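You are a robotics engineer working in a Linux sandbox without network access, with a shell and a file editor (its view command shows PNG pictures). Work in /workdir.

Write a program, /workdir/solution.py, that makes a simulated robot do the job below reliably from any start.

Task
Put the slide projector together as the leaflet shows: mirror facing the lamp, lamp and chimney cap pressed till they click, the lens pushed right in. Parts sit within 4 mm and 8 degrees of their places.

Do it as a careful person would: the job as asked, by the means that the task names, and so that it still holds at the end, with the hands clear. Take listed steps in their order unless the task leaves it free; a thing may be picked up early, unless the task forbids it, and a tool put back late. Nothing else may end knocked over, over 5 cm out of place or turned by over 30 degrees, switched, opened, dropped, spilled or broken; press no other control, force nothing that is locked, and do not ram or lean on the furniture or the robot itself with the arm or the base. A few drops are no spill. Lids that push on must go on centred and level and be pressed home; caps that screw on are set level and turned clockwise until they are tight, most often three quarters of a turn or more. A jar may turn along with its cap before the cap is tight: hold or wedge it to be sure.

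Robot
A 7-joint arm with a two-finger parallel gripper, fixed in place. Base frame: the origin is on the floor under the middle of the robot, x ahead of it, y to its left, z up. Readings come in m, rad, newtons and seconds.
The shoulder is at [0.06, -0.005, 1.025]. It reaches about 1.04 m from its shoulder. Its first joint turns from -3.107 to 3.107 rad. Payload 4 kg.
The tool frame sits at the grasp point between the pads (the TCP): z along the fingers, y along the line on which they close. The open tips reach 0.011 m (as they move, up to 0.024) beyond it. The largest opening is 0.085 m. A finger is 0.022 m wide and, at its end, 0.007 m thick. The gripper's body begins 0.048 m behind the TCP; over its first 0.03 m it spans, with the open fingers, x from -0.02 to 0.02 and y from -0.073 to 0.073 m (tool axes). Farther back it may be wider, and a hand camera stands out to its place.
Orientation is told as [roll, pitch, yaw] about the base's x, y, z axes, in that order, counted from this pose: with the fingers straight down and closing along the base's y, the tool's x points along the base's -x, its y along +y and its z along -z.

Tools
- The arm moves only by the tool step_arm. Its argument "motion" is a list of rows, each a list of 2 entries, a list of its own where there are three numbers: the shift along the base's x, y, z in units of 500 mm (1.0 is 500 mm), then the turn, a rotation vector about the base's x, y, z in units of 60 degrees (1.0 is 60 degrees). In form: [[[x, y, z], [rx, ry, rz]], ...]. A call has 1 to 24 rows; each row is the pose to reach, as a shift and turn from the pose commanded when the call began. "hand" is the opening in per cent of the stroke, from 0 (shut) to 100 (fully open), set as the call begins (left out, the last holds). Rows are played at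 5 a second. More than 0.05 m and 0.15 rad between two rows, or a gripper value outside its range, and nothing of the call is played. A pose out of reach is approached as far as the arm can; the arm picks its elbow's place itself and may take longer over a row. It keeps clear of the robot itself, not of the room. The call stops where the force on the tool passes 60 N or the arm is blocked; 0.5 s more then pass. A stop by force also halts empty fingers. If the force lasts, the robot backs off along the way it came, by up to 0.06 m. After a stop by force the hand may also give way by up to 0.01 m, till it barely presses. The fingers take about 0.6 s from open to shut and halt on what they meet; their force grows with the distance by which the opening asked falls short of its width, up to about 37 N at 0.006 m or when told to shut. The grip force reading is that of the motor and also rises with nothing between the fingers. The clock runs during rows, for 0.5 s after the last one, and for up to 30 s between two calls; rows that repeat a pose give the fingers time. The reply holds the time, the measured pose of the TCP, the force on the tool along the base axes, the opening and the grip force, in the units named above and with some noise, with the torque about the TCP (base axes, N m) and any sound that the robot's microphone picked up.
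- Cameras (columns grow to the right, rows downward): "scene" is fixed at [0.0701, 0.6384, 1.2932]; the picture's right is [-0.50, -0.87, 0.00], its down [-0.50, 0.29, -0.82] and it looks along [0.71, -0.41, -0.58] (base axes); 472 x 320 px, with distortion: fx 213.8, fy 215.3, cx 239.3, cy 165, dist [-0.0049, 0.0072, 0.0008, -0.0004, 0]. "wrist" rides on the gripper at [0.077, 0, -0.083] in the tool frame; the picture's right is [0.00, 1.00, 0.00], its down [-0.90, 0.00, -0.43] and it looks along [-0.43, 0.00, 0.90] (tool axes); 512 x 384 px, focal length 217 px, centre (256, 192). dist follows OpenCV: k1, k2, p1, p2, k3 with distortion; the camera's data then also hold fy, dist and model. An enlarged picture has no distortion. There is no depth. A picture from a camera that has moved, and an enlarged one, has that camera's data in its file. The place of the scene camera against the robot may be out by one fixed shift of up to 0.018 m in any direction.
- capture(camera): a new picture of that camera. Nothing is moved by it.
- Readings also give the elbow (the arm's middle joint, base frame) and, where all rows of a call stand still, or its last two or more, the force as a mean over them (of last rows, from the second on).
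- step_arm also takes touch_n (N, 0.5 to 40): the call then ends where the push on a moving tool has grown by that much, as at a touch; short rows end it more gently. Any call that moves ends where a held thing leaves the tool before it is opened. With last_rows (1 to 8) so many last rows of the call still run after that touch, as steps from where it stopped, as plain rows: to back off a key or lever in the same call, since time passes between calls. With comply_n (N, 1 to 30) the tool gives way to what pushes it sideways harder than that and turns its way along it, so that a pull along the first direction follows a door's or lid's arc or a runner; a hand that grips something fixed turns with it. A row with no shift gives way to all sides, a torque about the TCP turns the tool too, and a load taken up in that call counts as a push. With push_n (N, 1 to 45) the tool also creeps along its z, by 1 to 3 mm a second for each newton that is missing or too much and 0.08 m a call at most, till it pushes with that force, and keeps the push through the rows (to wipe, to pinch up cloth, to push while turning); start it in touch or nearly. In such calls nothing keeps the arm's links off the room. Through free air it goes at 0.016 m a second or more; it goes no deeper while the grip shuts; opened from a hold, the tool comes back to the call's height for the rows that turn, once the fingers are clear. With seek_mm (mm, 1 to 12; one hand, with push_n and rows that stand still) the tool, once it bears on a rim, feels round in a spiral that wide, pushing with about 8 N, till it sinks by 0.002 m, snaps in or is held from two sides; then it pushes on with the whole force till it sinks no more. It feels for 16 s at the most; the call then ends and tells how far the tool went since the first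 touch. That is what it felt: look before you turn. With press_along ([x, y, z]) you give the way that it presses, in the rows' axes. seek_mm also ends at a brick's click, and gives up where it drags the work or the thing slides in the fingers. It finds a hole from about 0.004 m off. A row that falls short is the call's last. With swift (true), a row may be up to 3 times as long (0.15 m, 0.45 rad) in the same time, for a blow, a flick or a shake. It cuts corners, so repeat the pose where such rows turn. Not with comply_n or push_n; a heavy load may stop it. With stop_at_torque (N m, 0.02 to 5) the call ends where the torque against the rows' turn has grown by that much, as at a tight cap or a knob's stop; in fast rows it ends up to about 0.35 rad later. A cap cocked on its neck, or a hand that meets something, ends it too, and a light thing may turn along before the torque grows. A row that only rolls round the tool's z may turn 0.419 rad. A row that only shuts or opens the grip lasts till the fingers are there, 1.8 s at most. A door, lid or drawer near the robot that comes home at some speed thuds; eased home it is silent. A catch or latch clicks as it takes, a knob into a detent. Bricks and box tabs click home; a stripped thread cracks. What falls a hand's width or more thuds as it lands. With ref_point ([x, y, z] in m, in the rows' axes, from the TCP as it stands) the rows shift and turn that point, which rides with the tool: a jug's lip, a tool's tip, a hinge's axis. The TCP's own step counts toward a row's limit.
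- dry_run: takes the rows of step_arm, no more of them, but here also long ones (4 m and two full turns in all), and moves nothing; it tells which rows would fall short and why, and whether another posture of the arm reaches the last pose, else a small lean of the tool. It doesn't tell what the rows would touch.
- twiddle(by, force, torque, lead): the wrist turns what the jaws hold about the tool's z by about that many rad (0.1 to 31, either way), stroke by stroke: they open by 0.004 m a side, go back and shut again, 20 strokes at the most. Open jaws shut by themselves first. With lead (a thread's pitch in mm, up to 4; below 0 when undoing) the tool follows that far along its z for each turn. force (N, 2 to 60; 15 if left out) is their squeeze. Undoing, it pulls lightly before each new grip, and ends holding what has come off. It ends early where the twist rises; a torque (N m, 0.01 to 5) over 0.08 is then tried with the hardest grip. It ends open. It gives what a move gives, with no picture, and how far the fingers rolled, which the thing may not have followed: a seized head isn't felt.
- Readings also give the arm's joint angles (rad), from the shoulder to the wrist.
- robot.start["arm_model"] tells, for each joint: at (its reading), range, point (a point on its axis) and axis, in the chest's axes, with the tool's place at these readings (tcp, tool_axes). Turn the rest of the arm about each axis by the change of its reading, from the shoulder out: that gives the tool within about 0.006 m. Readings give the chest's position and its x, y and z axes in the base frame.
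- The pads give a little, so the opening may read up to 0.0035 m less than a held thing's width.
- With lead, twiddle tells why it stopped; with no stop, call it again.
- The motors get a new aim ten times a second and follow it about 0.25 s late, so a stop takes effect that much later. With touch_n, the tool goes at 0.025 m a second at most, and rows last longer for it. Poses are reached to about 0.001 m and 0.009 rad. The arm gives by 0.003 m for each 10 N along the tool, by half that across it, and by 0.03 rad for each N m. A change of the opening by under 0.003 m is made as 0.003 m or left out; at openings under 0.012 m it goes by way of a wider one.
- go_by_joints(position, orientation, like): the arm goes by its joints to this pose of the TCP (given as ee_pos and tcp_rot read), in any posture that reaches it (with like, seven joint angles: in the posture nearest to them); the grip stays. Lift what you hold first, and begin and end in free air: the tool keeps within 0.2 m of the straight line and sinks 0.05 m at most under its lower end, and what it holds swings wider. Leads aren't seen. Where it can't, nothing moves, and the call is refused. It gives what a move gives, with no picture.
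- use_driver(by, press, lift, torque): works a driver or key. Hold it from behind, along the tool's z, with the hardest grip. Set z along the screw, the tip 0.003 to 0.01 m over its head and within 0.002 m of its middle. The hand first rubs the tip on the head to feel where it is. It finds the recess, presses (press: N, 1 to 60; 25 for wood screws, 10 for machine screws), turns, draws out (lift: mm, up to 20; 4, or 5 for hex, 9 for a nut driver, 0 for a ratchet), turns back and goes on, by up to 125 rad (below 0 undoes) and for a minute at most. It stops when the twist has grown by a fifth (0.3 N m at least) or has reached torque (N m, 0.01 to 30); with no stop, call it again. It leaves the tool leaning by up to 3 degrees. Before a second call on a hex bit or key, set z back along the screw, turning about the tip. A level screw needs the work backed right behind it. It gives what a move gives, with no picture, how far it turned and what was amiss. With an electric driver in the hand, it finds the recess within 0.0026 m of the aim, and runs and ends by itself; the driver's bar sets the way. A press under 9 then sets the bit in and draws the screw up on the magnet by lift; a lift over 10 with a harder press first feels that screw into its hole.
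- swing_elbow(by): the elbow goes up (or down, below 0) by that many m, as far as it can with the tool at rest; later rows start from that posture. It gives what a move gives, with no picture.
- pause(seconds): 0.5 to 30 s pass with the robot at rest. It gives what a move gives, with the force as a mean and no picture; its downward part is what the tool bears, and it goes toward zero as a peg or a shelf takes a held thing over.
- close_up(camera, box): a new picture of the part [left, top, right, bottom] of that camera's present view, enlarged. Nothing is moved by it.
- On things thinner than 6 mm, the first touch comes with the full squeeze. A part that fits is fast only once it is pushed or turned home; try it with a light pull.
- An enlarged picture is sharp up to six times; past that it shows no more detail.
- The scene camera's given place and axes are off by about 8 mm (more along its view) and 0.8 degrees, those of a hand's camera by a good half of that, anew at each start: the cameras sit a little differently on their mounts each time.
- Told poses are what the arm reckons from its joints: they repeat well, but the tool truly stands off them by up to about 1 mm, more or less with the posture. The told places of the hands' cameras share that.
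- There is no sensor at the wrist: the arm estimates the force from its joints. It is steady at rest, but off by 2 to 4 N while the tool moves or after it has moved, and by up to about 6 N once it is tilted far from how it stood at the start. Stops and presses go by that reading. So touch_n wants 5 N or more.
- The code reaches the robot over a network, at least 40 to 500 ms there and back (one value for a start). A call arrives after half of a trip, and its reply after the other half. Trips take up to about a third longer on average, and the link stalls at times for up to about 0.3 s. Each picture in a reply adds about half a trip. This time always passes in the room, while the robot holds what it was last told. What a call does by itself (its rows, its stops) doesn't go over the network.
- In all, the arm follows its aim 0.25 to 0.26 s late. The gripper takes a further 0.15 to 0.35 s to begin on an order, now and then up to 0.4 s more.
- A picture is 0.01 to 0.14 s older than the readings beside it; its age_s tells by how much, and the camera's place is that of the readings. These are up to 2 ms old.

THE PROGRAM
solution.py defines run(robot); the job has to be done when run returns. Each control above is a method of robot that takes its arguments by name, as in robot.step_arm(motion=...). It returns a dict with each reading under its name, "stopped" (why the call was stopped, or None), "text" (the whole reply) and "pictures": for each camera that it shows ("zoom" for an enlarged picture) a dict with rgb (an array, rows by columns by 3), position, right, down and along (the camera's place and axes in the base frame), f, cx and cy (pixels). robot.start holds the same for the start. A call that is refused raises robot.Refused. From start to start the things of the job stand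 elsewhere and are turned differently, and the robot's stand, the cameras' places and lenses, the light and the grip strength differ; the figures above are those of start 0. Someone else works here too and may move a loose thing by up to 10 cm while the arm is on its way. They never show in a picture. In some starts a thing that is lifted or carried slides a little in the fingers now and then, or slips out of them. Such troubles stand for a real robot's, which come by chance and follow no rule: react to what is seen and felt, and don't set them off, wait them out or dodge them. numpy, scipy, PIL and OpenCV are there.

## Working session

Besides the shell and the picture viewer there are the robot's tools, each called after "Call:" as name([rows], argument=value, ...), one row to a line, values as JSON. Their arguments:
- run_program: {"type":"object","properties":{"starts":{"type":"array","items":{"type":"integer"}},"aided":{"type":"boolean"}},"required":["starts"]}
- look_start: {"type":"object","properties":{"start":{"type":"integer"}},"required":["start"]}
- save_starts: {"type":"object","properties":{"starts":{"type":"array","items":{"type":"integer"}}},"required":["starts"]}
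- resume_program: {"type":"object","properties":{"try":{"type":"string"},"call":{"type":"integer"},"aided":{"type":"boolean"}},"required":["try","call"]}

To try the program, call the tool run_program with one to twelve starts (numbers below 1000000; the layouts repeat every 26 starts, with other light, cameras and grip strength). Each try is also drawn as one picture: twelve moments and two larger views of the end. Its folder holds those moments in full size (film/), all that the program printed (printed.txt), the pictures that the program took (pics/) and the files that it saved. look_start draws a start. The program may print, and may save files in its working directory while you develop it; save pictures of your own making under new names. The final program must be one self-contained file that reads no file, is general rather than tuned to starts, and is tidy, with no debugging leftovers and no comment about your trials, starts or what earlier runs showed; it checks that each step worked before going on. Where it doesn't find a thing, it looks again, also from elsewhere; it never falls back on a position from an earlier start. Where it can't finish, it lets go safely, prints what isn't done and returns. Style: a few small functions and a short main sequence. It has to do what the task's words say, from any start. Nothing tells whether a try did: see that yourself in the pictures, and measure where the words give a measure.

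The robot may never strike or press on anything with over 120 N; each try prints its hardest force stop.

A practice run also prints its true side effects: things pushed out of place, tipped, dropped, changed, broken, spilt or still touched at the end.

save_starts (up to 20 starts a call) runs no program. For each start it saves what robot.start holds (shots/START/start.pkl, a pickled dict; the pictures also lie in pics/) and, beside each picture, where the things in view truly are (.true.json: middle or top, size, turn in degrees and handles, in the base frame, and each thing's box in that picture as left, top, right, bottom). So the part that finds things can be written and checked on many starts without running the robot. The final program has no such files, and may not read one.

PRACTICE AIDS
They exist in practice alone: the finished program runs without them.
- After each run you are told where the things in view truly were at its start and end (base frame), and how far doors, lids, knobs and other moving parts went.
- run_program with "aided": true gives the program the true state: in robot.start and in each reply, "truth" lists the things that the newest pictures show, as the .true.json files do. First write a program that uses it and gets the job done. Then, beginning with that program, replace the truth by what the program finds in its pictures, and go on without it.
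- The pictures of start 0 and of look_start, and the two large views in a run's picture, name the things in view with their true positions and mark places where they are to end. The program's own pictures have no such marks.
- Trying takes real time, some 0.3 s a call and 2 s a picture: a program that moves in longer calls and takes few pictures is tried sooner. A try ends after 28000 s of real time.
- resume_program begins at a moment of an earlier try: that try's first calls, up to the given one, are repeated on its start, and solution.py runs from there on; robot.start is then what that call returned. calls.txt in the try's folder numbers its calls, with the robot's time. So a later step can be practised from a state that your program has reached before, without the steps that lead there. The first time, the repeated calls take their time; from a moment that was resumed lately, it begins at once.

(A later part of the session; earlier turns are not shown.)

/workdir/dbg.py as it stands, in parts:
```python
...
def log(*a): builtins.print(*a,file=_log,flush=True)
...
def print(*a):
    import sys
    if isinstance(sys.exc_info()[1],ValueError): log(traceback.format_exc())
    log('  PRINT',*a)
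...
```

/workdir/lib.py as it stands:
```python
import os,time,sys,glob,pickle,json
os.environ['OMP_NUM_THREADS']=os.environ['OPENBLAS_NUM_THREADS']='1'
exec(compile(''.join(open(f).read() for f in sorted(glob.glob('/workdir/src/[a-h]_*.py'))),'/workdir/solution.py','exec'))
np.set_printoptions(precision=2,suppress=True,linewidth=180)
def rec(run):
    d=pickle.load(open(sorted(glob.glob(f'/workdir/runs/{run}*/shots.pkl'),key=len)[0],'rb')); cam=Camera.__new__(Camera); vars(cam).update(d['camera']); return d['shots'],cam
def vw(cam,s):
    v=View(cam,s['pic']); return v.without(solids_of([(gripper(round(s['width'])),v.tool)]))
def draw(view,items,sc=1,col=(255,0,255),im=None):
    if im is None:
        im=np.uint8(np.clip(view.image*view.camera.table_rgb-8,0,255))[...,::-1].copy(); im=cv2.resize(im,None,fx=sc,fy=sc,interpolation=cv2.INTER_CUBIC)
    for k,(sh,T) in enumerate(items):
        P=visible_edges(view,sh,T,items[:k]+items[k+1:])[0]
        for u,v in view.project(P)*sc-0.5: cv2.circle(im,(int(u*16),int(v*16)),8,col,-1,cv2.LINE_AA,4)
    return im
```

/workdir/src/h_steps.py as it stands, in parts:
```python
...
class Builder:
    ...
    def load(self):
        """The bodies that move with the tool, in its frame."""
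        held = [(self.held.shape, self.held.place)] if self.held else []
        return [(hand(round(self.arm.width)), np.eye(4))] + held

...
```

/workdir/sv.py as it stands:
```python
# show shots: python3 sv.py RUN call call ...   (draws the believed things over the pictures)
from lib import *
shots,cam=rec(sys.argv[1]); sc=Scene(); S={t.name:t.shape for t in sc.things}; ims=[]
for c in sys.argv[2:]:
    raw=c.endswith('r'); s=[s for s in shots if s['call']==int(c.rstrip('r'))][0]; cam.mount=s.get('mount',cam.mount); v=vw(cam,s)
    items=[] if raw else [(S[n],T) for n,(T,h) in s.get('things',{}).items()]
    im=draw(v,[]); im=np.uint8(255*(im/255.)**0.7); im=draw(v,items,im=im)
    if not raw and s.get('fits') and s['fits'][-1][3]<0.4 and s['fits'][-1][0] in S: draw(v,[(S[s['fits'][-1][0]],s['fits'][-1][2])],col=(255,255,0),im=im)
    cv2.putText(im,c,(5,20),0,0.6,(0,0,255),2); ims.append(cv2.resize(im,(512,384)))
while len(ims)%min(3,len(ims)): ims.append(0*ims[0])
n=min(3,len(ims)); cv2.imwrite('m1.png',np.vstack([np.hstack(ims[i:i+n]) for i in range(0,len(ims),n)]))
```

Call:
run_program(starts=[44,45,26,28,30,39,38,47,49,35,40,42], aided=true)

```text
start 44: the program ran to its end; ended at 679 s after 298 calls; force stops 0; side effects: none; picture: runs/032_start44/film.png
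truly, at the start (base frame, m): projector base middle [0.624, 0.085, 0.782], turned 128.0 degrees; lamp mirror middle [0.661, 0.392, 0.779], turned -84.0 degrees; condenser lens middle [0.657, 0.43, 0.779], turned -84.0 degrees; heat filter middle [0.669, 0.317, 0.779], turned -84.0 degrees; condenser lens middle [0.665, 0.355, 0.779], turned -84.0 degrees; lamp hood middle [0.953, 0.366, 0.785], turned -22.0 degrees; slide carrier middle [0.569, -0.112, 0.773], turned -93.0 degrees; mountain slide middle [0.578, -0.158, 0.769], turned -93.0 degrees; mountain slide middle [0.576, -0.196, 0.769], turned -93.0 degrees; projection lens middle [0.573, -0.254, 0.781], turned -93.0 degrees; projector lamp middle [0.564, 0.275, 0.753], turned -48.0 degrees; chimney cap middle [0.799, 0.053, 0.751], turned 170.0 degrees; slide block middle [0.576, -0.188, 0.754], turned -93.0 degrees
truly, at the end (base frame, m): projector base middle [0.624, 0.085, 0.782], turned 128.0 degrees; condenser lens middle [0.608, 0.106, 0.784], turned 128.0 degrees; lamp hood middle [0.646, 0.056, 0.809], turned 128.0 degrees; slide carrier middle [0.608, 0.157, 0.777], turned 129.0 degrees; mountain slide middle [0.583, 0.138, 0.794], turned 129.0 degrees; mountain slide middle [0.632, 0.177, 0.794], turned 129.0 degrees; projection lens middle [0.553, 0.175, 0.793], turned 128.0 degrees; chimney cap middle [0.664, 0.033, 0.858], turned -97.0 degrees; slide block middle [0.576, -0.187, 0.754], turned -92.0 degrees

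start 45: the program ran to its end; ended at 518 s after 241 calls; force stops 0; side effects: none; picture: runs/032_start45/film.png
truly, at the start (base frame, m): projector base middle [0.674, 0.064, 0.782], turned -61.0 degrees; lamp mirror middle [0.534, 0.36, 0.779], turned -92.0 degrees; condenser lens middle [0.535, 0.398, 0.779], turned -92.0 degrees; heat filter middle [0.532, 0.284, 0.779], turned -92.0 degrees; condenser lens middle [0.533, 0.322, 0.779], turned -92.0 degrees; lamp hood middle [0.883, 0.309, 0.785], turned 172.0 degrees; slide carrier middle [0.593, -0.169, 0.773], turned -69.0 degrees; mountain slide middle [0.62, -0.208, 0.769], turned -69.0 degrees; mountain slide middle [0.633, -0.243, 0.769], turned -69.0 degrees; projection lens middle [0.654, -0.297, 0.781], turned -69.0 degrees; projector lamp middle [0.703, 0.283, 0.752], turned -157.0 degrees; chimney cap middle [0.826, -0.119, 0.751], turned 95.0 degrees; slide block middle [0.63, -0.235, 0.754], turned -69.0 degrees
truly, at the end (base frame, m): projector base middle [0.674, 0.065, 0.782], turned -61.0 degrees; heat filter middle [0.675, 0.067, 0.785], turned -61.0 degrees; condenser lens middle [0.687, 0.042, 0.783], turned -61.0 degrees; lamp hood middle [0.656, 0.097, 0.809], turned -61.0 degrees; slide carrier middle [0.678, -0.008, 0.777], turned -61.0 degrees; mountain slide middle [0.705, 0.007, 0.794], turned -61.0 degrees; mountain slide middle [0.651, -0.023, 0.794], turned -61.0 degrees; projection lens middle [0.729, -0.035, 0.793], turned -61.0 degrees; chimney cap middle [0.642, 0.123, 0.858], turned 4.0 degrees; optics block middle [0.533, 0.327, 0.75], turned -92.0 degrees

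start 26: the program ran to its end; ended at 861 s after 433 calls; force stops 0; side effects: none; picture: runs/032_start26/film.png
truly, at the start (base frame, m): projector base middle [0.645, 0.064, 0.782], turned -18.0 degrees; lamp mirror middle [0.624, 0.392, 0.779], turned -90.0 degrees; condenser lens middle [0.624, 0.43, 0.779], turned -90.0 degrees; heat filter middle [0.624, 0.316, 0.779], turned -90.0 degrees; condenser lens middle [0.624, 0.354, 0.779], turned -90.0 degrees; lamp hood middle [0.824, 0.419, 0.785], turned -66.0 degrees; slide carrier middle [0.633, -0.1, 0.773], turned -112.0 degrees; mountain slide middle [0.625, -0.147, 0.769], turned -112.0 degrees; mountain slide middle [0.611, -0.182, 0.769], turned -112.0 degrees; projection lens middle [0.589, -0.235, 0.781], turned -112.0 degrees; projector lamp middle [0.506, 0.29, 0.753], turned 167.0 degrees; chimney cap middle [0.776, -0.181, 0.751], turned 47.0 degrees; slide block middle [0.614, -0.174, 0.754], turned -112.0 degrees
truly, at the end (base frame, m): projector base middle [0.645, 0.064, 0.782], turned -18.0 degrees; lamp hood middle [0.609, 0.075, 0.809], turned -18.0 degrees; slide carrier middle [0.699, 0.014, 0.777], turned -17.0 degrees; mountain slide middle [0.708, 0.044, 0.794], turned -17.0 degrees; mountain slide middle [0.69, -0.015, 0.794], turned -17.0 degrees; projection lens middle [0.755, 0.029, 0.793], turned -18.0 degrees; chimney cap middle [0.581, 0.083, 0.858], turned -17.0 degrees; optics block middle [0.624, 0.358, 0.75], turned -90.0 degrees

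start 28: the program ran to its end; ended at 549 s after 247 calls; force stops 0; side effects: none; picture: runs/032_start28/film.png
truly, at the start (base frame, m): projector base middle [0.68, 0.089, 0.782], turned 26.0 degrees; lamp mirror middle [0.54, 0.372, 0.779], turned -90.0 degrees; condenser lens middle [0.54, 0.41, 0.779], turned -90.0 degrees; heat filter middle [0.54, 0.296, 0.779], turned -90.0 degrees; condenser lens middle [0.54, 0.334, 0.779], turned -90.0 degrees; lamp hood middle [0.749, 0.468, 0.785], turned 93.0 degrees; slide carrier middle [0.599, -0.152, 0.773], turned -54.0 degrees; mountain slide middle [0.635, -0.182, 0.769], turned -54.0 degrees; mountain slide middle [0.658, -0.213, 0.769], turned -54.0 degrees; projection lens middle [0.692, -0.259, 0.781], turned -54.0 degrees; projector lamp middle [0.759, 0.279, 0.753], turned 167.0 degrees; chimney cap middle [0.895, -0.138, 0.751], turned 85.0 degrees
truly, at the end (base frame, m): projector base middle [0.68, 0.089, 0.782], turned 26.0 degrees; lamp hood middle [0.646, 0.072, 0.809], turned 26.0 degrees; slide carrier middle [0.753, 0.09, 0.777], turned 26.0 degrees; mountain slide middle [0.739, 0.117, 0.794], turned 26.0 degrees; mountain slide middle [0.767, 0.061, 0.794], turned 26.0 degrees; projection lens middle [0.782, 0.139, 0.793], turned 26.0 degrees; chimney cap middle [0.62, 0.059, 0.858], turned 131.0 degrees; optics block middle [0.541, 0.338, 0.75], turned -90.0 degrees; slide block middle [0.653, -0.206, 0.754], turned -54.0 degrees

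start 30: the program ran to its end; ended at 550 s after 237 calls; force stops 0; side effects: none; picture: runs/032_start30/film.png
truly, at the start (base frame, m): projector base middle [0.529, 0.025, 0.782], turned 150.0 degrees; lamp mirror middle [0.513, 0.425, 0.779], turned -124.0 degrees; condenser lens middle [0.534, 0.457, 0.779], turned -124.0 degrees; heat filter middle [0.47, 0.362, 0.779], turned -124.0 degrees; condenser lens middle [0.492, 0.394, 0.779], turned -124.0 degrees; lamp hood middle [0.646, 0.315, 0.785], turned 86.0 degrees; slide carrier middle [0.536, -0.204, 0.773], turned -119.0 degrees; mountain slide middle [0.523, -0.25, 0.769], turned -119.0 degrees; mountain slide middle [0.505, -0.283, 0.769], turned -119.0 degrees; projection lens middle [0.477, -0.333, 0.781], turned -119.0 degrees; projector lamp middle [0.488, 0.226, 0.752], turned 112.0 degrees; chimney cap middle [0.726, -0.048, 0.751], turned 163.0 degrees; slide block middle [0.509, -0.275, 0.754], turned -119.0 degrees
truly, at the end (base frame, m): projector base middle [0.529, 0.024, 0.782], turned 150.0 degrees; lamp hood middle [0.561, 0.005, 0.809], turned 150.0 degrees; slide carrier middle [0.487, 0.083, 0.777], turned 150.0 degrees; mountain slide middle [0.472, 0.057, 0.794], turned 150.0 degrees; mountain slide middle [0.502, 0.111, 0.794], turned 150.0 degrees; projection lens middle [0.43, 0.081, 0.793], turned 150.0 degrees; chimney cap middle [0.586, -0.009, 0.858], turned -58.0 degrees; slide block middle [0.508, -0.275, 0.754], turned -119.0 degrees

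start 39: the program ran to its end; ended at 523 s after 240 calls; force stops 0; side effects: none; picture: runs/032_start39/film.png
truly, at the start (base frame, m): projector base middle [0.585, 0.061, 0.782], turned -92.0 degrees; lamp mirror middle [0.462, 0.38, 0.779], turned -88.0 degrees; condenser lens middle [0.461, 0.418, 0.779], turned -88.0 degrees; heat filter middle [0.465, 0.304, 0.779], turned -88.0 degrees; condenser lens middle [0.464, 0.342, 0.779], turned -88.0 degrees; lamp hood middle [0.763, 0.326, 0.785], turned -112.0 degrees; slide carrier middle [0.507, -0.249, 0.773], turned -84.0 degrees; mountain slide middle [0.523, -0.293, 0.769], turned -84.0 degrees; mountain slide middle [0.527, -0.331, 0.769], turned -84.0 degrees; projection lens middle [0.533, -0.388, 0.781], turned -84.0 degrees; projector lamp middle [0.617, 0.228, 0.753], turned -83.0 degrees; chimney cap middle [0.51, -0.132, 0.751], turned 87.0 degrees; slide block middle [0.526, -0.322, 0.754], turned -84.0 degrees
truly, at the end (base frame, m): projector base middle [0.585, 0.061, 0.782], turned -92.0 degrees; lamp hood middle [0.586, 0.098, 0.809], turned -92.0 degrees; slide carrier middle [0.551, -0.004, 0.777], turned -93.0 degrees; mountain slide middle [0.581, -0.005, 0.794], turned -93.0 degrees; mountain slide middle [0.519, -0.002, 0.794], turned -93.0 degrees; projection lens middle [0.581, -0.053, 0.793], turned -92.0 degrees; chimney cap middle [0.587, 0.128, 0.858], turned 68.0 degrees; projector leaflet middle [0.864, -0.02, 0.873], turned -91.0 degrees; optics block middle [0.463, 0.346, 0.75], turned -88.0 degrees

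start 38: the program ran to its end; ended at 474 s after 231 calls; force stops 0; side effects: none; picture: runs/032_start38/film.png
truly, at the start (base frame, m): projector base middle [0.57, -0.029, 0.782], turned -56.0 degrees; lamp mirror middle [0.482, 0.277, 0.779], turned -86.0 degrees; condenser lens middle [0.48, 0.315, 0.779], turned -86.0 degrees; heat filter middle [0.487, 0.201, 0.779], turned -86.0 degrees; condenser lens middle [0.484, 0.239, 0.779], turned -86.0 degrees; lamp hood middle [0.722, 0.288, 0.785], turned 125.0 degrees; slide carrier middle [0.516, -0.248, 0.773], turned -107.0 degrees; mountain slide middle [0.513, -0.294, 0.769], turned -107.0 degrees; mountain slide middle [0.502, -0.331, 0.769], turned -107.0 degrees; projection lens middle [0.484, -0.385, 0.781], turned -107.0 degrees; projector lamp middle [0.587, 0.318, 0.753], turned 13.0 degrees; chimney cap middle [0.684, -0.234, 0.751], turned 123.0 degrees; slide block middle [0.504, -0.322, 0.754], turned -107.0 degrees
truly, at the end (base frame, m): projector base middle [0.57, -0.029, 0.782], turned -56.0 degrees; heat filter middle [0.569, -0.028, 0.784], turned -55.0 degrees; condenser lens middle [0.585, -0.051, 0.783], turned -56.0 degrees; lamp hood middle [0.55, 0.002, 0.809], turned -56.0 degrees; slide carrier middle [0.582, -0.102, 0.777], turned -55.0 degrees; mountain slide middle [0.607, -0.084, 0.794], turned -55.0 degrees; mountain slide middle [0.556, -0.12, 0.794], turned -55.0 degrees; projection lens middle [0.635, -0.124, 0.793], turned -56.0 degrees; chimney cap middle [0.533, 0.026, 0.858], turned 128.0 degrees; optics block middle [0.484, 0.243, 0.75], turned -86.0 degrees; slide block middle [0.504, -0.323, 0.754], turned -107.0 degrees

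start 47: the program ran to its end; ended at 640 s after 261 calls; force stops 0; side effects: none; picture: runs/032_start47/film.png
truly, at the start (base frame, m): projector base middle [0.616, 0.111, 0.782], turned 127.0 degrees; lamp mirror middle [0.539, 0.406, 0.779], turned -99.0 degrees; condenser lens middle [0.545, 0.444, 0.779], turned -99.0 degrees; heat filter middle [0.528, 0.331, 0.779], turned -99.0 degrees; condenser lens middle [0.534, 0.369, 0.779], turned -99.0 degrees; lamp hood middle [0.811, 0.243, 0.785], turned 87.0 degrees; slide carrier middle [0.5, -0.129, 0.773], turned -74.0 degrees; mountain slide middle [0.524, -0.169, 0.769], turned -74.0 degrees; mountain slide middle [0.534, -0.206, 0.769], turned -74.0 degrees; projection lens middle [0.551, -0.261, 0.781], turned -74.0 degrees; projector lamp middle [0.636, 0.396, 0.753], turned -61.0 degrees; chimney cap middle [0.779, -0.13, 0.751], turned 91.0 degrees; slide block middle [0.532, -0.198, 0.754], turned -74.0 degrees; optics block middle [0.534, 0.373, 0.75], turned -99.0 degrees
truly, at the end (base frame, m): projector base middle [0.616, 0.111, 0.782], turned 127.0 degrees; lamp hood middle [0.639, 0.082, 0.809], turned 127.0 degrees; slide carrier middle [0.601, 0.182, 0.777], turned 127.0 degrees; mountain slide middle [0.576, 0.164, 0.794], turned 127.0 degrees; mountain slide middle [0.625, 0.202, 0.794], turned 127.0 degrees; projection lens middle [0.547, 0.202, 0.793], turned 127.0 degrees; chimney cap middle [0.657, 0.058, 0.858], turned 156.0 degrees; optics block middle [0.534, 0.373, 0.75], turned -99.0 degrees; slide block middle [0.532, -0.197, 0.754], turned -74.0 degrees

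start 49: the program ran to its end; ended at 987 s after 458 calls; force stops 0; side effects: none; picture: runs/032_start49/film.png
truly, at the start (base frame, m): projector base middle [0.793, 0.04, 0.782], turned 161.0 degrees; lamp mirror middle [0.665, 0.285, 0.779], turned -90.0 degrees; condenser lens middle [0.666, 0.323, 0.779], turned -90.0 degrees; heat filter middle [0.665, 0.209, 0.779], turned -90.0 degrees; condenser lens middle [0.665, 0.247, 0.779], turned -90.0 degrees; lamp hood middle [0.736, 0.449, 0.785], turned 140.0 degrees; slide carrier middle [0.727, -0.267, 0.773], turned -125.0 degrees; mountain slide middle [0.71, -0.31, 0.769], turned -125.0 degrees; mountain slide middle [0.688, -0.341, 0.769], turned -125.0 degrees; projection lens middle [0.655, -0.388, 0.781], turned -125.0 degrees; projector lamp middle [0.569, 0.238, 0.752], turned -91.0 degrees; chimney cap middle [0.749, -0.171, 0.751], turned 13.0 degrees; optics block middle [0.665, 0.251, 0.75], turned -90.0 degrees
truly, at the end (base frame, m): projector base middle [0.694, 0.039, 0.782], turned 164.0 degrees; heat filter middle [0.697, 0.039, 0.784], turned 164.0 degrees; condenser lens middle [0.67, 0.046, 0.784], turned 164.0 degrees; lamp hood middle [0.73, 0.028, 0.809], turned 164.0 degrees; slide carrier middle [0.64, 0.088, 0.777], turned 164.0 degrees; mountain slide middle [0.631, 0.058, 0.794], turned 164.0 degrees; mountain slide middle [0.648, 0.117, 0.794], turned 164.0 degrees; projection lens middle [0.585, 0.071, 0.793], turned 163.0 degrees; chimney cap middle [0.758, 0.02, 0.858], turned -60.0 degrees; optics block middle [0.665, 0.251, 0.75], turned -90.0 degrees

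start 35: the program ran to its end; ended at 522 s after 228 calls; force stops 0; side effects: none; picture: runs/032_start35/film.png
truly, at the start (base frame, m): projector base middle [0.685, 0.089, 0.782], turned -166.0 degrees; lamp mirror middle [0.639, 0.383, 0.779], turned -113.0 degrees; condenser lens middle [0.654, 0.418, 0.779], turned -113.0 degrees; heat filter middle [0.609, 0.313, 0.779], turned -113.0 degrees; condenser lens middle [0.624, 0.348, 0.779], turned -113.0 degrees; lamp hood middle [0.828, 0.483, 0.785], turned -149.0 degrees; slide carrier middle [0.593, -0.118, 0.773], turned -78.0 degrees; mountain slide middle [0.613, -0.16, 0.769], turned -78.0 degrees; mountain slide middle [0.621, -0.197, 0.769], turned -78.0 degrees; projection lens middle [0.633, -0.254, 0.781], turned -78.0 degrees; projector lamp middle [0.51, 0.41, 0.752], turned 175.0 degrees; chimney cap middle [0.793, -0.038, 0.751], turned 103.0 degrees; slide block middle [0.619, -0.189, 0.754], turned -78.0 degrees
truly, at the end (base frame, m): projector base middle [0.685, 0.089, 0.782], turned -166.0 degrees; condenser lens middle [0.66, 0.083, 0.784], turned -166.0 degrees; lamp hood middle [0.721, 0.097, 0.809], turned -166.0 degrees; slide carrier middle [0.614, 0.104, 0.777], turned -167.0 degrees; mountain slide middle [0.621, 0.074, 0.794], turned -167.0 degrees; mountain slide middle [0.607, 0.134, 0.794], turned -167.0 degrees; projection lens middle [0.574, 0.062, 0.793], turned -166.0 degrees; chimney cap middle [0.75, 0.104, 0.858], turned -20.0 degrees; slide block middle [0.62, -0.189, 0.754], turned -78.0 degrees

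start 40: the program ran to its end; ended at 510 s after 230 calls; force stops 0; side effects: none; picture: runs/032_start40/film.png
truly, at the start (base frame, m): projector base middle [0.566, 0.15, 0.782], turned -33.0 degrees; lamp mirror middle [0.536, 0.445, 0.779], turned -98.0 degrees; condenser lens middle [0.541, 0.483, 0.779], turned -98.0 degrees; heat filter middle [0.526, 0.37, 0.779], turned -98.0 degrees; condenser lens middle [0.531, 0.407, 0.779], turned -98.0 degrees; lamp hood middle [0.785, 0.461, 0.785], turned -77.0 degrees; slide carrier middle [0.565, -0.186, 0.773], turned -104.0 degrees; mountain slide middle [0.564, -0.232, 0.769], turned -104.0 degrees; mountain slide middle [0.555, -0.269, 0.769], turned -104.0 degrees; projection lens middle [0.541, -0.325, 0.781], turned -104.0 degrees; projector lamp middle [0.422, 0.351, 0.753], turned -134.0 degrees; chimney cap middle [0.506, -0.017, 0.751], turned 97.0 degrees; optics block middle [0.531, 0.411, 0.75], turned -98.0 degrees
truly, at the end (base frame, m): projector base middle [0.566, 0.15, 0.782], turned -33.0 degrees; heat filter middle [0.565, 0.151, 0.784], turned -33.0 degrees; condenser lens middle [0.589, 0.136, 0.784], turned -33.0 degrees; lamp hood middle [0.535, 0.17, 0.809], turned -33.0 degrees; slide carrier middle [0.605, 0.088, 0.777], turned -33.0 degrees; mountain slide middle [0.622, 0.114, 0.794], turned -33.0 degrees; mountain slide middle [0.588, 0.061, 0.794], turned -33.0 degrees; projection lens middle [0.662, 0.088, 0.793], turned -33.0 degrees; chimney cap middle [0.511, 0.186, 0.858], turned -136.0 degrees; optics block middle [0.532, 0.411, 0.75], turned -98.0 degrees

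start 42: the program ran to its end; ended at 1141 s after 409 calls; force stops 0; side effects: none; picture: runs/032_start42/film.png
truly, at the start (base frame, m): projector base middle [0.608, 0.042, 0.782], turned 31.0 degrees; lamp mirror middle [0.504, 0.348, 0.779], turned -75.0 degrees; condenser lens middle [0.494, 0.385, 0.779], turned -75.0 degrees; heat filter middle [0.523, 0.275, 0.779], turned -75.0 degrees; condenser lens middle [0.513, 0.311, 0.779], turned -75.0 degrees; lamp hood middle [0.773, 0.326, 0.785], turned 162.0 degrees; slide carrier middle [0.703, -0.277, 0.773], turned -112.0 degrees; mountain slide middle [0.696, -0.323, 0.769], turned -112.0 degrees; mountain slide middle [0.682, -0.358, 0.769], turned -112.0 degrees; projection lens middle [0.66, -0.412, 0.781], turned -112.0 degrees; projector lamp middle [0.637, 0.268, 0.753], turned 162.0 degrees; chimney cap middle [0.782, -0.138, 0.751], turned 33.0 degrees
truly, at the end (base frame, m): projector base middle [0.608, 0.042, 0.782], turned 31.0 degrees; condenser lens middle [0.631, 0.056, 0.784], turned 31.0 degrees; lamp hood middle [0.576, 0.023, 0.809], turned 31.0 degrees; slide carrier middle [0.561, -0.402, 0.746], turned -18.0 degrees; mountain slide middle [0.513, -0.417, 0.745], turned -20.0 degrees; mountain slide middle [0.73, -0.036, 0.765], turned 30.0 degrees; projection lens middle [0.707, 0.1, 0.793], turned 31.0 degrees; chimney cap middle [0.551, 0.008, 0.858], turned -178.0 degrees; slide block middle [0.686, -0.348, 0.754], turned -112.0 degrees
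```

```bash
cd /workdir && python3 cm.py 032 | cut -c1-1500 | grep "start26\|start42\|start49\|start47"; grep -h "PRINT" runs/032_*/log.txt | sort | uniq -c | cut -c1-110
```

```text
## start26 lamp: lamp.25(2,0°) lamp.25(2,0°) lamp.21(1,0°) lamp.21(1,0°) lamp.74(8,5°)<slid[-0.8,0.4,2.6]err[-0.8,-0.2,3.2]> S12*[0.1,-3.6,0.2] mirr: 123 mirr.68(6,1°) mirr.68(6,1°) rear cond: 123 !!the rear condenser does not go in!! rear cond: rear.48(9,1°)<slid[4.9,-0.5,-10.8]err[-1.7,0.7,1.3]> rear.42(8,1°)<slid[4.1,-0.2,-10.4]err[-1.9,0.2,2.2]> heat filt: 12 hood: 12 chim cap: S* chim.72(4,1°) chim.72(4,1°)[4.1,0.1,1.4] slid carr:  base.29(4,0°)[2.1,-1.0,2.6] firs slid: base.28(2,1°) !!row 2: touch!! firs slid: slid.29(0,0°) firs.27(1,0°) firs.27(1,0°) base.29(1,0°) !!row 2: touch!! firs slid: firs.25(0,0°) !!row 2: touch!! firs slid: base.29(2,1°) base.28(1,1°) base.28(0,0°) slid.24(0,0°) base.31(5,0°) lens: [0.8,1.7,0.4] hood: !!the hood is not between the fingers!! f:base-.12 f:base-.12 !!the base is not in sight!! f:base-.12 !!the base is not in sight!! f:base-.12 !!the base is not in sight!! f:base-.12 !!the base is not in sight!! f:base-.12 !!the base is not in sight!! f:base-.12 !!the base is not in sight!! f:base-.11 !!the base is not in sight!! !!it failed too often!! END 1244s
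## start42 lamp: 123* heat filt: S12 hood: 1[0.1,1.6,1.3] chim cap: 123*[1.8,-0.1,0.8] firs slid:  slid.28(0,0°) firs.45(1,4°)[2.7,1.1,4.5] seco slid: seco.13(0,0°) slid.17(0,0°) slid.14(0,0°)  base.27(0,0°) slid.11(0,0°) seco.13(1,1°) seco.09(0,1°) seco.14(0,1°) lens:  f:base+.18 f:slidcarr-.08 !!the slide carrier is not in sight!! f:slidcarr-.00 slid carr: PLAN- PLAN- !!the slide carrier cannot be brought home from!! slid carr: PLAN- PLAN- !!the slide carrier cannot be brought home from!! !!it failed too often!! END 1472s
## start47 lamp: 123* heat filt: heat.67(4,0°)<slid[-1.8,-0.4,4.6]err[1.0,0.6,-0.3]> heat.48(4,0°)<slid[-1.0,0.6,9.1]err[0.5,-0.5,-5.3]> 123[0.4,1.8,0.7] hood: 12[1.6,0.5,1.3] chim cap: 12* lens:  END 892s
## start49 lamp: lamp.24(2,0°) lamp.24(2,0°) lamp.24(1,0°) lamp.24(1,0°)<slid[-2.5,1.0,3.0]err[2.5,-1.1,-3.0]><slid[-2.1,0.9,2.6]err[2.1,-1.0,-2.6]> S12*[1.5,-4.5,2.1] mirr:<slid[-3.5,0.2,2.9]err[3.5,-0.2,-3.6]> 123[2.4,0.4,3.1] rear cond: !!row 8: the held thing left the tool!! rear cond: PLAN- |draw_ PLAN- |draw_ PLAN- PLAN- |draw_ PLAN- PLAN- |draw_ PLAN- PLAN- |draw_ PLAN- PLAN- !!the rear condenser cannot be brought home fro!! rear cond: PLAN- PLAN- !!the rear condenser cannot be brought home fro!! rear cond: PLAN- PLAN>  PLAN- 123 rear.53(1,4°) rear.53(1,4°) !!the rear condenser sits askew!! rear cond:[4.4,3.0,1.1] fron cond: fron.59(4,0°) S fron.60(4,0°) heat filt: 1 chim cap: S*[1.9,-0.6,1.2] firs slid: 1 seco slid:<slid[-2.3,0.7,5.1]err[4.5,-0.6,-6.2]> seco.74(4,2°)<slid[-1.6,0.3,5.2]err[4.6,-0.2,-9.3]> 1 lens:  END 1331s
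      1   PRINT Not in place: hood.
      1   PRINT Not in place: slide carrier.
     10   PRINT The projector is put together.
      3   PRINT Trouble: the arm stopped: stopped in row 2: the force on the tool changed by as much as was as
      1   PRINT Trouble: the arm stopped: stopped in row 8: the held thing left the tool; the commanded pose i
      7   PRINT Trouble: the base is not in sight
      1   PRINT Trouble: the first slide sits askew
      1   PRINT Trouble: the hood is not between the fingers
      5   PRINT Trouble: the rear condenser cannot be brought home from where it is
      1   PRINT Trouble: the rear condenser does not go in
      1   PRINT Trouble: the rear condenser sits askew
      8   PRINT Trouble: the slide carrier cannot be brought home from where it is
      1   PRINT Trouble: the slide carrier is not in sight
```

```bash
cd /workdir && awk '/== first slide/{f=1} /== lens/{f=0} f' runs/032_start42/log.txt | grep -v "find \(base\|leaf\|slide b\|optics\)\|seen \(base\|slide block\|optics\)\| base$\| block$" | sed 's/ J \[[^]]*\]//' | cut -c1-150 | grep -v "^  #[0-9]* [0-9.]*s [0-9]* \[.*w 85" | head -90
```

```text
== first slide  (719s real)
   plan first slide True (3, 0.0, array([ 0. ,  0.3, -1. ]), 'slide carrier', np.float64(0.14)) 0.3s
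   pick
  #177 450.8s 13 [ 695.9 -149.9  913.3] [   7.    2. -131.] F [ 3.8 -0.6 -0.4] w 26.0
  #178 454.1s 12 [ 694.2 -321.1  915.4] [  0.  15. 158.] F [ 1.7 -1.   0.2] w 26.0
  #179 pic
      fit 0.79 [-0.1  0.1  0.  -0.   0.1 -0. ] 48 first slide
    seen first slide err [ 0.1  1.3 -0.3] yaw -0.0 tilt 0.1/0 0.1s
  #180 457.3s 2 hand=19.9 [ 694.1 -321.   915.4] [  0.  15. 158.] F [ 1.2 -0.8  0. ] w 16.8
  #181 462.1s 4 touch_n=14 [ 694.1 -321.3  824.6] [  0.  15. 158.] F [-0.8 -0.3  0.3] w 16.8
  #182 pic
      fit 0.71 [0.  0.  0.  0.  0.1 0.1] 60 first slide
    seen first slide err [ 0.2  1.2 -0.3] yaw 0.1 tilt 0.2/0 0.1s
  #183 465.4s 3 touch_n=10 [ 694.  -320.7  794.7] [  0.  15. 158.] F [0.8 0.5 0. ] w 16.8
  #184 467.1s 2 hand=0.0 [ 694.  -320.9  794.8] [  0.  15. 158.] F [0.8 0.2 0.1] w 2.9
  #185 469.0s 5 [ 694.6 -321.2  819.4] [  0.  15. 158.] F [ 1.7  0.2 -2.4] w 2.9
   /pick 
   put
  #186 473.2s 14 [ 680.6 -133.   939.8] [   0.    5. -134.] F [ 0.7  0.  -1.2] w 2.9
  #187 476.9s 13 [666.1  73.4 940.5] [ -0.  15. -59.] F [ 1.3  0.2 -1.7] w 2.9
  #188 pic
      fit 0.38 [ 0.3 -0.   0.   0.4  0.1  0.3] 54 slide carrier
    seen slide carrier err [-0.3  0.4 -0.3] yaw 0.3 tilt 0.4/0 0.1s
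      fit 0.51 [ 1.4  0.2 -0.5 -0.3  0.5 -0.2] 52 first slide
    hold first slide slid [-0.6  0.3 -0.7] err [ 1.8 -0.2  0.1]  0.3] yaw 0.2 tilt 0.4/0
  #189 483.0s 3 touch_n=14 [666.9  72.2 867.8] [ -0.  15. -59.] F [ 1.7 -0.8 -1.4] w 2.9
  #190 pic
      fit 0.50 [ 1.5  0.2 -1.2 -0.1  0.3  0.2] 106 first slide
    hold first slide slid [-0.   0.8 -0. ] err [ 1.4 -0.6 -1.2] 1.5] yaw -0.1 tilt 0.4/0
      fit 0.49 [-0.1 -0.3  0.  -0.1  0.3 -0.1] 34 slide carrier
    seen slide carrier err [-0.6  0.  -0.3] yaw -0.2 tilt 0.5/0 0.1s
  #191 485.9s 2 touch_n=8 [667.1  72.4 860. ] [ -0.  15. -59.] F [ 2.3 -0.4 -0.6] w 2.9
   insert
  #192 488.2s 2 touch_n=7 [667.6  72.6 831.8] [ -0.  15. -59.] F [ 1.2 -0.1  3.3] w 2.9
   /insert [ 0.3 12.1  0.2]
  #193 490.0s 2 hand=8.1 [667.3  72.  830.3] [ -1.  15. -59.] F [ 0.3 -0.4  0.5] w 12.0
  #194 491.9s 5 [667.6  72.7 869.5] [ -0.  15. -59.] F [ 1.6 -0.8 -4. ] w 12.0
   /put 
   inspect
  #195 pic
      fit 0.28 [-0.  -0.1  0.   0.1  0.1  0.3] 210 slide carrier
    seen slide carrier err [ -0.7  -0.1 -40.3] yaw 0.4 tilt 0.6/1 0.2s
      fit 0.45 [ 0.3 -0.9  1.2  3.8  2.1 -1. ] 62 first slide
      fit 0.36 [-0.1 -0.1  0.2  0.3 -0.3 -0.6] 60 first slide
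      fit 0.38 [-1.1 -0.4 -1.3  2.1 -2.5 -0.5] 66 first slide
    seen first slide err [  1.8  -3.  -36.9] yaw -1.2 tilt 4.8/2 0.4s
   /inspect 
  INSTALLED first slide [2.7 1.1 4.5] False
== second slide  (790s real)
   plan second slide True (3, 0.0, array([ 0. ,  0.3, -1. ]), 'slide carrier', np.float64(0.31)) 0.1s
   pick
  #196 497.5s 13 [ 673.5 -151.8  915.7] [   0.    5. -134.] F [ 2.  -1.6 -2.5] w 12.0
  #197 500.8s 12 [ 680.2 -355.9  915.1] [  0.  15. 158.] F [-0.9  1.2 -0.5] w 12.0
  #198 pic
      fit 0.13 [-0.1  0.   0.   0.  -0.1  0. ] 48 second slide
    seen second slide err [ 0.2  1.3 -0.3] yaw -0.0 tilt 0.1/0 0.1s
  #199 503.9s 2 hand=19.9 [ 680.1 -356.6  915.2] [  0.  15. 158.] F [-1.2  0.9 -0.8] w 16.8
  #200 508.7s 4 touch_n=14 [ 680.2 -355.6  824.7] [  0.  15. 158.] F [ 1.7  0.9 -1.2] w 16.8
  #201 pic
      fit 0.54 [ 0.3  1.   0.  -1.6  0.7  0.2] 65 second slide
    seen second slide err [-0.3  2.1 -0.3] yaw 0.2 tilt 1.8/4 0.1s
  #202 512.1s 3 touch_n=10 [ 680.8 -352.7  794.7] [  2.  15. 158.] F [-1.9 -0.4 -0.8] w 16.8
  #203 513.8s 2 hand=0.0 [ 680.6 -353.   794.9] [  2.  15. 159.] F [-1.1  0.3 -1.7] w 2.9
  #204 515.7s 5 [ 680.6 -353.2  818.5] [  2.  15. 159.] F [ 0.6  0.5 -0.3] w 2.9
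   /pick 
   put
  #205 519.2s 12 [ 691.1 -150.   884.6] [  -1.    4. -124.] F [ 1.9  1.  -2.4] w 2.9
  #206 522.3s 11 [699.2  19.7 941. ] [ -0.  15. -59.] F [-1.7 -0.8 -0.8] w 2.9
  #207 pic
      fit 0.17 [ 0.1  0.  -0.  -0.1  0.1 -0.1] 151 slide carrier
    seen slide carrier err [120.2 450.6  30.7] yaw 49.2 tilt 0.7/90 0.2s
      fit 0.74 [ 1.   0.3 -0.3 -0.4  0.3 -0.1] 52 second slide
    hold second slide slid [-0.2  0.7 -0.7] err [ 1.1 -0.5  0.3] -0. ] yaw 0.3 tilt 0.8/1
  #208 528.6s 3 touch_n=14 [699.5  19.2 868. ] [ -1.  15. -59.] F [ 2.3 -1.   1.8] w 2.9
  #209 pic
      fit 0.71 [ 1.2  0.4 -0.3 -0.4  0.4 -0.2] 106 second slide
    hold second slide slid [-0.1  0.8  0.1] err [ 1.1 -0.6 -0.4]  0.7] yaw 0.3 tilt 0.9/1
      fit 0.14 [ 0.1 -0.   0.   0.1  0.1 -0.2] 159 slide carrier
    seen slide carrier err [120.1 451.   30.7] yaw 48.7 tilt 0.8/90 0.2s
  #210 531.5s 2 touch_n=8 [699.5  19.2 859.7] [ -1.  15. -59.] F [ 3.  -0.6  0.5] w 2.9
   insert
  #211 533.8s 2 touch_n=7 [699.1  18.9 830.3] [ -1.  15. -59.] F [ 3.3 -2.1 -1.3] w 2.9
   /insert [ 0.2 10.3  0.3]
  #212 535.6s 2 hand=19.8 [699.2  18.8 830.5] [ -0.  15. -60.] F [ 3.  -2.7 -1. ] w 16.8
  #213 537.5s 5 [699.   19.3 870.1] [ -0.  15. -60.] F [ 2.2 -2.  -0.6] w 16.8
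   /put 
   inspect
  #214 pic
      fit 0.11 [ 0.  -0.1 -0.   0.2 -0.1 -0.2] 277 slide carrier
    seen slide carrier err [120.1 450.8  30.7] yaw 48.6 tilt 0.9/90 0.3s
```

```bash
cd /workdir && python3 sv.py 032_start42 190 195 195r; python3 - <<'E'
import pickle
S=pickle.load(open('runs/032_start42/shots.pkl','rb'))['shots']
for s in S:
    if s['call'] in(188,190,195,198): print(s['call'],[(t['name'][-7:],t['centre'],t['tilt']) for t in s['truth'] if 'slide' in t['name'] and 'block' not in t['name']])
E
grep -h "hand=" runs/03[12]*/log.txt | awk '{for(i=1;i<=NF;i++){if($i~/^hand=/)h=substr($i,6); if($i=="w")w=$(i+1)}; if(h>0&&h<25) printf "%.0f->%.0f ", h*.853,w}' | tr ' ' '\n' | sort | uniq -c
```

```text
188 [('carrier', [0.682, 0.049, 0.777], 0), ('n slide', [0.665, 0.075, 0.915], 0), ('n slide', [0.682, -0.358, 0.769], 0)]
190 [('carrier', [0.682, 0.049, 0.777], 0), ('n slide', [0.666, 0.075, 0.842], 0), ('n slide', [0.682, -0.358, 0.769], 0)]
195 [('carrier', [0.682, 0.049, 0.817], 1), ('n slide', [0.665, 0.076, 0.833], 2), ('n slide', [0.682, -0.358, 0.769], 0)]
198 [('carrier', [0.656, -0.347, 0.861], 4), ('n slide', [0.684, -0.358, 0.88], 4), ('n slide', [0.682, -0.358, 0.769], 0)]
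      7 0->0
     24 0->12
      8 0->24
     22 0->25
     50 0->3
      1 0->39
     31 0->40
     18 0->42
      2 0->47
     23 0->48
    100 0->50
      7 0->52
      2 11->11
      1 11->12
      2 16->16
      4 17->16
     66 17->17
      1 17->18
     61 85->85
```

View /workdir/m1.png

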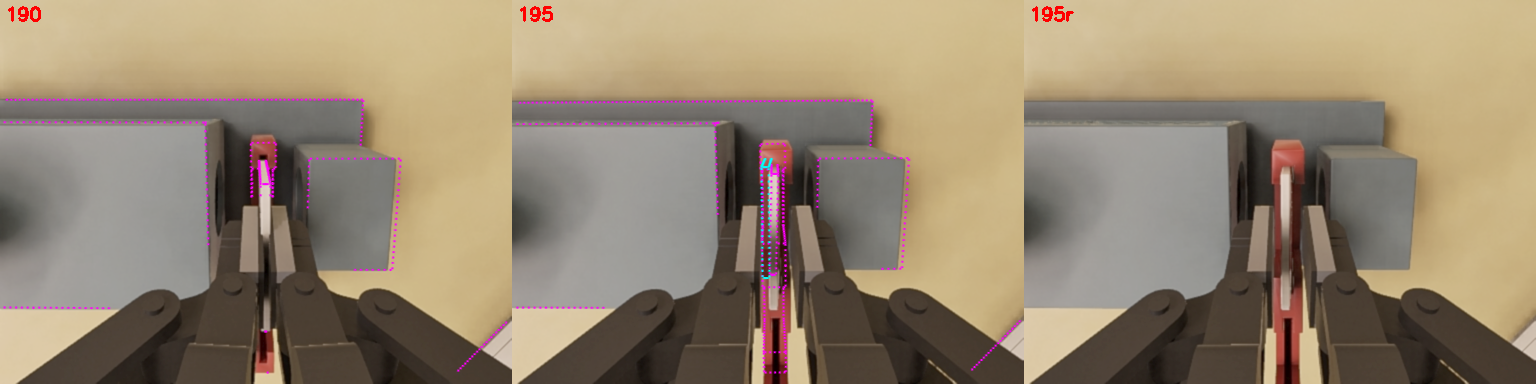

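```bash
cd /workdir && grep -n "mount" runs/032_start26/log.txt; grep "seen base" runs/032_start26/log.txt | awk 'NR%6==0' | cut -c15-60 | tr '\n' ';'; echo; awk '/== first slide/{f=1} f' runs/032_start26/log.txt | sed 's/ J \[[^]]*\]//' | cut -c1-140 > a.txt; grep -m1 -B12 "TROUBLE" a.txt; echo ...; awk '/INSTALLED lens/{f=1} f' a.txt | head -48
```

```text
35:   mount [  5.1   4.6 -10.6  -1.6  -3.3  -2.4] [644.7  64.1 739.7]
err [0.1 0.4 0.2] yaw 0.4 tilt 0.2/0 0.3s;err [-0.3  0.6  0.3] yaw 0.5 tilt 0.2/0 0.4s;err [0.  0.5 0.2] yaw 0.4 tilt 0.2/0 0.5s;err [0.4 0.1 0.2] yaw 0.4 tilt 0.2/0 0.5s;err [0.6 0.5 0.2] yaw 0.3 tilt 0.2/0 0.4s;err [0.7 3.  0.2] yaw -0.7 tilt 0.2/0 0.5s;err [0.6 2.9 0.2] yaw -0.8 tilt 0.2/0 0.6s;err [0.5 2.7 0.1] yaw -0.7 tilt 0.1/0 0.6s;err [0.1 0.1 0.1] yaw 0.4 tilt 0.1/0 0.5s;err [-0.4  0.7  0.1] yaw 0.4 tilt 0.1/0 0.3s;err [-0.2  0.5  0.1] yaw 0.4 tilt 0.1/0 0.7s;
    seen slide carrier err [-0.8  1.4 -5.6] yaw -0.7 tilt 0.0/12 0.1s
      fit 0.30 [-0.1  0.1 -0.1 -0.1 -0.   0. ] 41 first slide
    hold first slide slid [-1.8  0.1 -0.1] err [ 1.7 -0.   0. ] 0. ] yaw -0.2 tilt 0.1/0
  #215 458.5s 3 touch_n=14 [708.4  46.  873.6] [   0.    1. -109.] F [0.5 0.  6.9] w 2.9
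  #216 pic
      fit 0.31 [-0.   0.2  0.  -0.1  0.   0.1] 83 first slide
    hold first slide slid [-2.  -0.1 -0.1] err [2.  0.3 0.1] -0. ] yaw 0.2 tilt 0.6/1
      fit 0.28 [-0.1 -2.1  0.   0.  -0.   0.8] 486 base
    seen base err [0.4 0.8 0.2] yaw 0.1 tilt 0.2/0 0.5s
      fit 0.32 [-0.   0.1  0.   0.4  0.3 -0.1] 79 slide carrier
    seen slide carrier err [-0.  -0.  -5.6] yaw -0.0 tilt 0.5/11 0.2s
  #217 460.9s 2 touch_n=8 [711.4  44.6 872.4] [   1.    1. -108.] F [ 0.9  0.2 -0.1] w 2.9 stopped in row 2: the force on the tool changed b
  !! TROUBLE the arm stopped: stopped in row 2: the force on the tool changed by as much as was asked; the commanded pose now lies on the ro
...
  INSTALLED lens [0.8 1.7 0.4] False
  #332 691.4s 12 [617.8  62.1 915.5] [-10.   2. 106.] F [ 1.  -0.1  1.5] w 53.6
  #333 pic
  #334 694.4s 11 [617.9  62.3 911.4] [   0.   10. -173.] F [-0.2 -0.9  0.6] w 53.6
  #335 pic
  #336 697.5s 11 [617.4  61.6 915. ] [ 10.   2. -93.] F [ 1.7 -0.6  0.5] w 53.6
  #337 pic
    find base 0 True 0.21 level err [0.1 0.4 0.1] yaw 0.5 tilt 0.1/0 0.9s
    find leaflet 0 True 0.56 level err [-24.7   2.8   0.5] yaw 89.9 tilt 0.3/0 0.2s
    find slide block 0 True 0.31 level err [ 0.   0.9 -4.4] yaw 0.0 tilt 0.1/0 0.2s
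    find optics block 0 True 0.35 level err [ 1.3 -0.4 -0.2] yaw 0.0 tilt 0.0/0 0.2s
    seen lamp err [ 0.2  0.2 -0.5] yaw 140.5 tilt 0.1/0 0.0s
    seen mirror err [-0.3 -0.5 -1.3] yaw 0.5 tilt 0.1/0 0.0s
    seen rear condenser err [ 0.5  0.4 -1.3] yaw 0.5 tilt 0.1/0 0.0s
    seen front condenser err [-0.1  0.6 -1.3] yaw 0.5 tilt 0.1/0 0.0s
    seen heat filter err [-0.8 -0.  -1.3] yaw 0.5 tilt 0.1/1 0.0s
      fit 0.60 [ 1.1  3.4 -0.  -1.1  0.9 -0. ] 158 chimney cap
    seen chimney cap err [ 0.3  0.7 -0.9] yaw -0.6 tilt 0.6/0 0.3s
      fit 0.43 [ 0.2 -0.1  0.1  0.1 -0.1  0.2] 655 slide carrier
    seen slide carrier err [ 0.1  0.7 -0.6] yaw -0.3 tilt 0.6/0 0.5s
      fit 0.42 [ 0.1  0.2 -0.7 -0.2  0.  -0.1] 175 first slide
    seen first slide err [0.5 0.4 0. ] yaw -0.4 tilt 0.4/0 0.3s
      fit 0.49 [-0.   0.   0.2  0.1 -0.1 -0.4] 120 second slide
    seen second slide err [-0.2 -0.1  0.4] yaw -0.7 tilt 0.7/0 0.2s
      fit 0.66 [ 1.3 -0.7 -0.3  0.2  0.8 -0.3] 48 lens
    seen lens err [-0.   0.3 -0.6] yaw 174.8 tilt 90.8/6 0.2s
== hood  (1074s real)
   plan hood True (40, 0.0, array([ 0.,  0., -1.]), 'base', np.float64(0.0)) 0.1s
   pick
  #338 702.8s 4 [578.8  80.8 910.1] [   1.    2. -108.] F [ 1.3 -1.5  0.4] w 53.6
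  #339 703.9s swing_elbow by=0.2 [579.1  81.  910.2] [   1.    2. -108.] F [ 1.3 -1.8  0.4] w 53.6 out of reach, approached as far as the ar
  #340 pic
      fit 0.41 [-0.3  0.3 -0.   0.   0.  -0.1] 863 base
    seen base err [-0.2  0.6  0.1] yaw 0.4 tilt 0.1/0 0.7s
      fit 0.41 [-0.1  0.  -0.   0.   0.  -0. ] 863 base
    seen base err [-0.2  0.7  0.1] yaw 0.4 tilt 0.1/0 0.7s
      fit 0.60 [ 0.2  2.2  0.2 -0.9  0.1  0.4] 319 hood
    seen hood err [ 0.5  0.1 -0.4] yaw 0.6 tilt 1.3/0 0.3s
  #341 706.8s 2 hand=63.3 [579.1  80.8 910.1] [   1.    2. -108.] F [ 1.4 -1.8  0.6] w 53.6
  #342 708.5s 2 touch_n=14 [578.8  84.6 887.8] [   1.    1. -107.] F [ 0.5 -0.6  0.2] w 53.6
  #343 pic
      fit 0.45 [ 0.1 -0.1  0.   0.  -0.   0.1] 604 base
    seen base err [-0.2  0.5  0.1] yaw 0.4 tilt 0.1/0 0.7s
      fit 0.50 [-0.1  0.1  0.   0.  -0.1 -0. ] 337 hood
    seen hood err [ 0.4  0.  -0.4] yaw 0.7 tilt 1.4/0 0.3s
  #344 711.7s 3 touch_n=10 [579.4  84.2 857.7] [   1.    1. -107.] F [ 0.3 -0.4  0.4] w 53.6
  #345 713.6s 2 hand=0.0 [581.1  83.6 858.7] [   1.    1. -107.] F [ 3.2 -1.   2. ] w 47.6
  #346 715.0s 2 hand=72.2 [579.3  84.1 857.8] [   1.    1. -107.] F [ 0.5 -0.4  0.4] w 62.1
```

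```bash
cd /workdir && sed 's/ J \[[^]]*\]//' runs/032_start26/log.txt | grep -B1 "seen base\|^==" | grep -v "^--\|INSTALLED" | awk '/== heat/{f=1} /== first/{f=0} f' | cut -c5-62 | paste - - | sed 's/ \+/ /g; s/tilt.*//' | cut -c1-120 | head -40; cat > be.py <<'E'
# base errors in the logs: be.py RUN
import sys,glob,re,numpy as np
for f in sorted(glob.glob(f'runs/{sys.argv[1]}*/log.txt')):
    E=np.array([[float(x) for x in re.findall(r'-?\d+\.\d*',l)[:4]] for l in open(f) if 'seen base err' in l]); d=E-np.median(E,0); e=np.hypot(d[:,0],d[:,1])+abs(d[:,3])*1.2
    print(f.split('/')[1][9:],np.median(E,0)[[0,1,3]].round(1),(e>2).sum(),(e>3).sum(),len(e),end=' | ')
E
python3 be.py 032; echo; python3 be.py 031
```

```text
eat filter (470s real)	 fit 0.55 [ 0.5 -0.3 -0. 0. -0. 0.1] 745 base
seen base err [0.4 0.1 0.2] yaw 0.4 
seen base err [0.4 0.1 0.2] yaw 0.4 
seen base err [0.3 0.6 0.2] yaw 0.2 
seen base err [0.1 0.6 0.2] yaw 0.3 
 fit 0.60 [ 0.1 0.2 -0. -0. 0. 0.1] 160 base	seen base err [0.3 0.8 0.2] yaw 0.4 
 fit 0.60 [ 0. 0. -0. -0. 0. -0.] 160 base	seen base err [0.3 0.8 0.2] yaw 0.4 
hold hood slid [-0.4 -0.5 -1. ] err [ 0.4 0.5 -0.1] 0.3] 	seen base err [0.3 0.8 0.2] yaw 0.4 
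 fit 0.52 [ 0.3 -0.3 -0. -0. 0. -0.1] 441 base	seen base err [0.6 0.5 0.2] yaw 0.3 
himney cap (589s real)	 fit 0.55 [-0.2 -0. -0. 0. 0. 0.1] 409 base
seen base err [0.4 0.5 0.2] yaw 0.4 
seen base err [0.4 0.5 0.2] yaw 0.4 
seen base err [0.2 0.3 0.2] yaw 0.4 
seen base err [0.4 0.3 0.2] yaw 0.4 
 fit 0.39 [ 0.7 2. 0. -0. 0. -1. ] 489 base	seen base err [1.2 2.3 0.2] yaw -0.6 
 fit 0.44 [-0.4 0.7 0. -0. 0. -0.1] 476 base	seen base err [0.7 3. 0.2] yaw -0.7 
 fit 0.45 [-0. 0.1 0. -0. 0. -0. ] 476 base	seen base err [0.7 3.1 0.2] yaw -0.7 
 fit 0.30 [ 0.9 1.2 0. -0. -0. 0.6] 237 base	seen base err [1.7 4.3 0.2] yaw -0.2 
 fit 0.29 [-1. -3.5 0. -0. -0. 0.4] 440 base	seen base err [0.6 0.8 0.2] yaw 0.3 
26 [0.2 0.6 0.4] 15 14 66 | 28 [0.6 0.2 0.1] 2 1 57 | 30 [-0.1  0.5 -0.5] 3 1 53 | 35 [ 0.9  0.  -0.3] 2 0 53 | 38 [ 0.7 -0.6  0.3] 0 0 53 | 39 [-0.8  1.2  0.3] 0 0 52 | 40 [ 0.6 -0.2  0.2] 1 0 55 | 42 [ 0.1  0.7 -0.4] 6 0 50 | 44 [-1.2  0.9 -0.1] 2 0 56 | 45 [ 0.1  1.  -0.3] 5 2 55 | 47 [0.  0.6 0. ] 2 0 52 | 49 [ 0.8 -0.1 -0.3] 2 0 78 | 
1 [-0.5  0.3 -0.2] 1 0 55 | 10 [-0.3  0.6 -0.3] 3 0 54 | 11 [-0.2  0.  -0.2] 2 0 58 | 14 [1.6 1.1 0.1] 0 0 54 | 15 [-0.3 -0.4  0.3] 3 0 52 | 18 [-1.   0.2 -0.1] 3 0 57 | 20 [-1.7 -0.2  0.2] 2 2 53 | 21 [ 0.1 -0.5  0. ] 4 1 28 | 22 [ 0.7 -0.2  0.1] 17 4 70 | 6 [-0.8 -0.2  0. ] 4 1 71 | 7 [-0.2 -0.1 -0.4] 1 0 54 | 8 [-0.2 -0.1  0.1] 0 0 51 | 
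```

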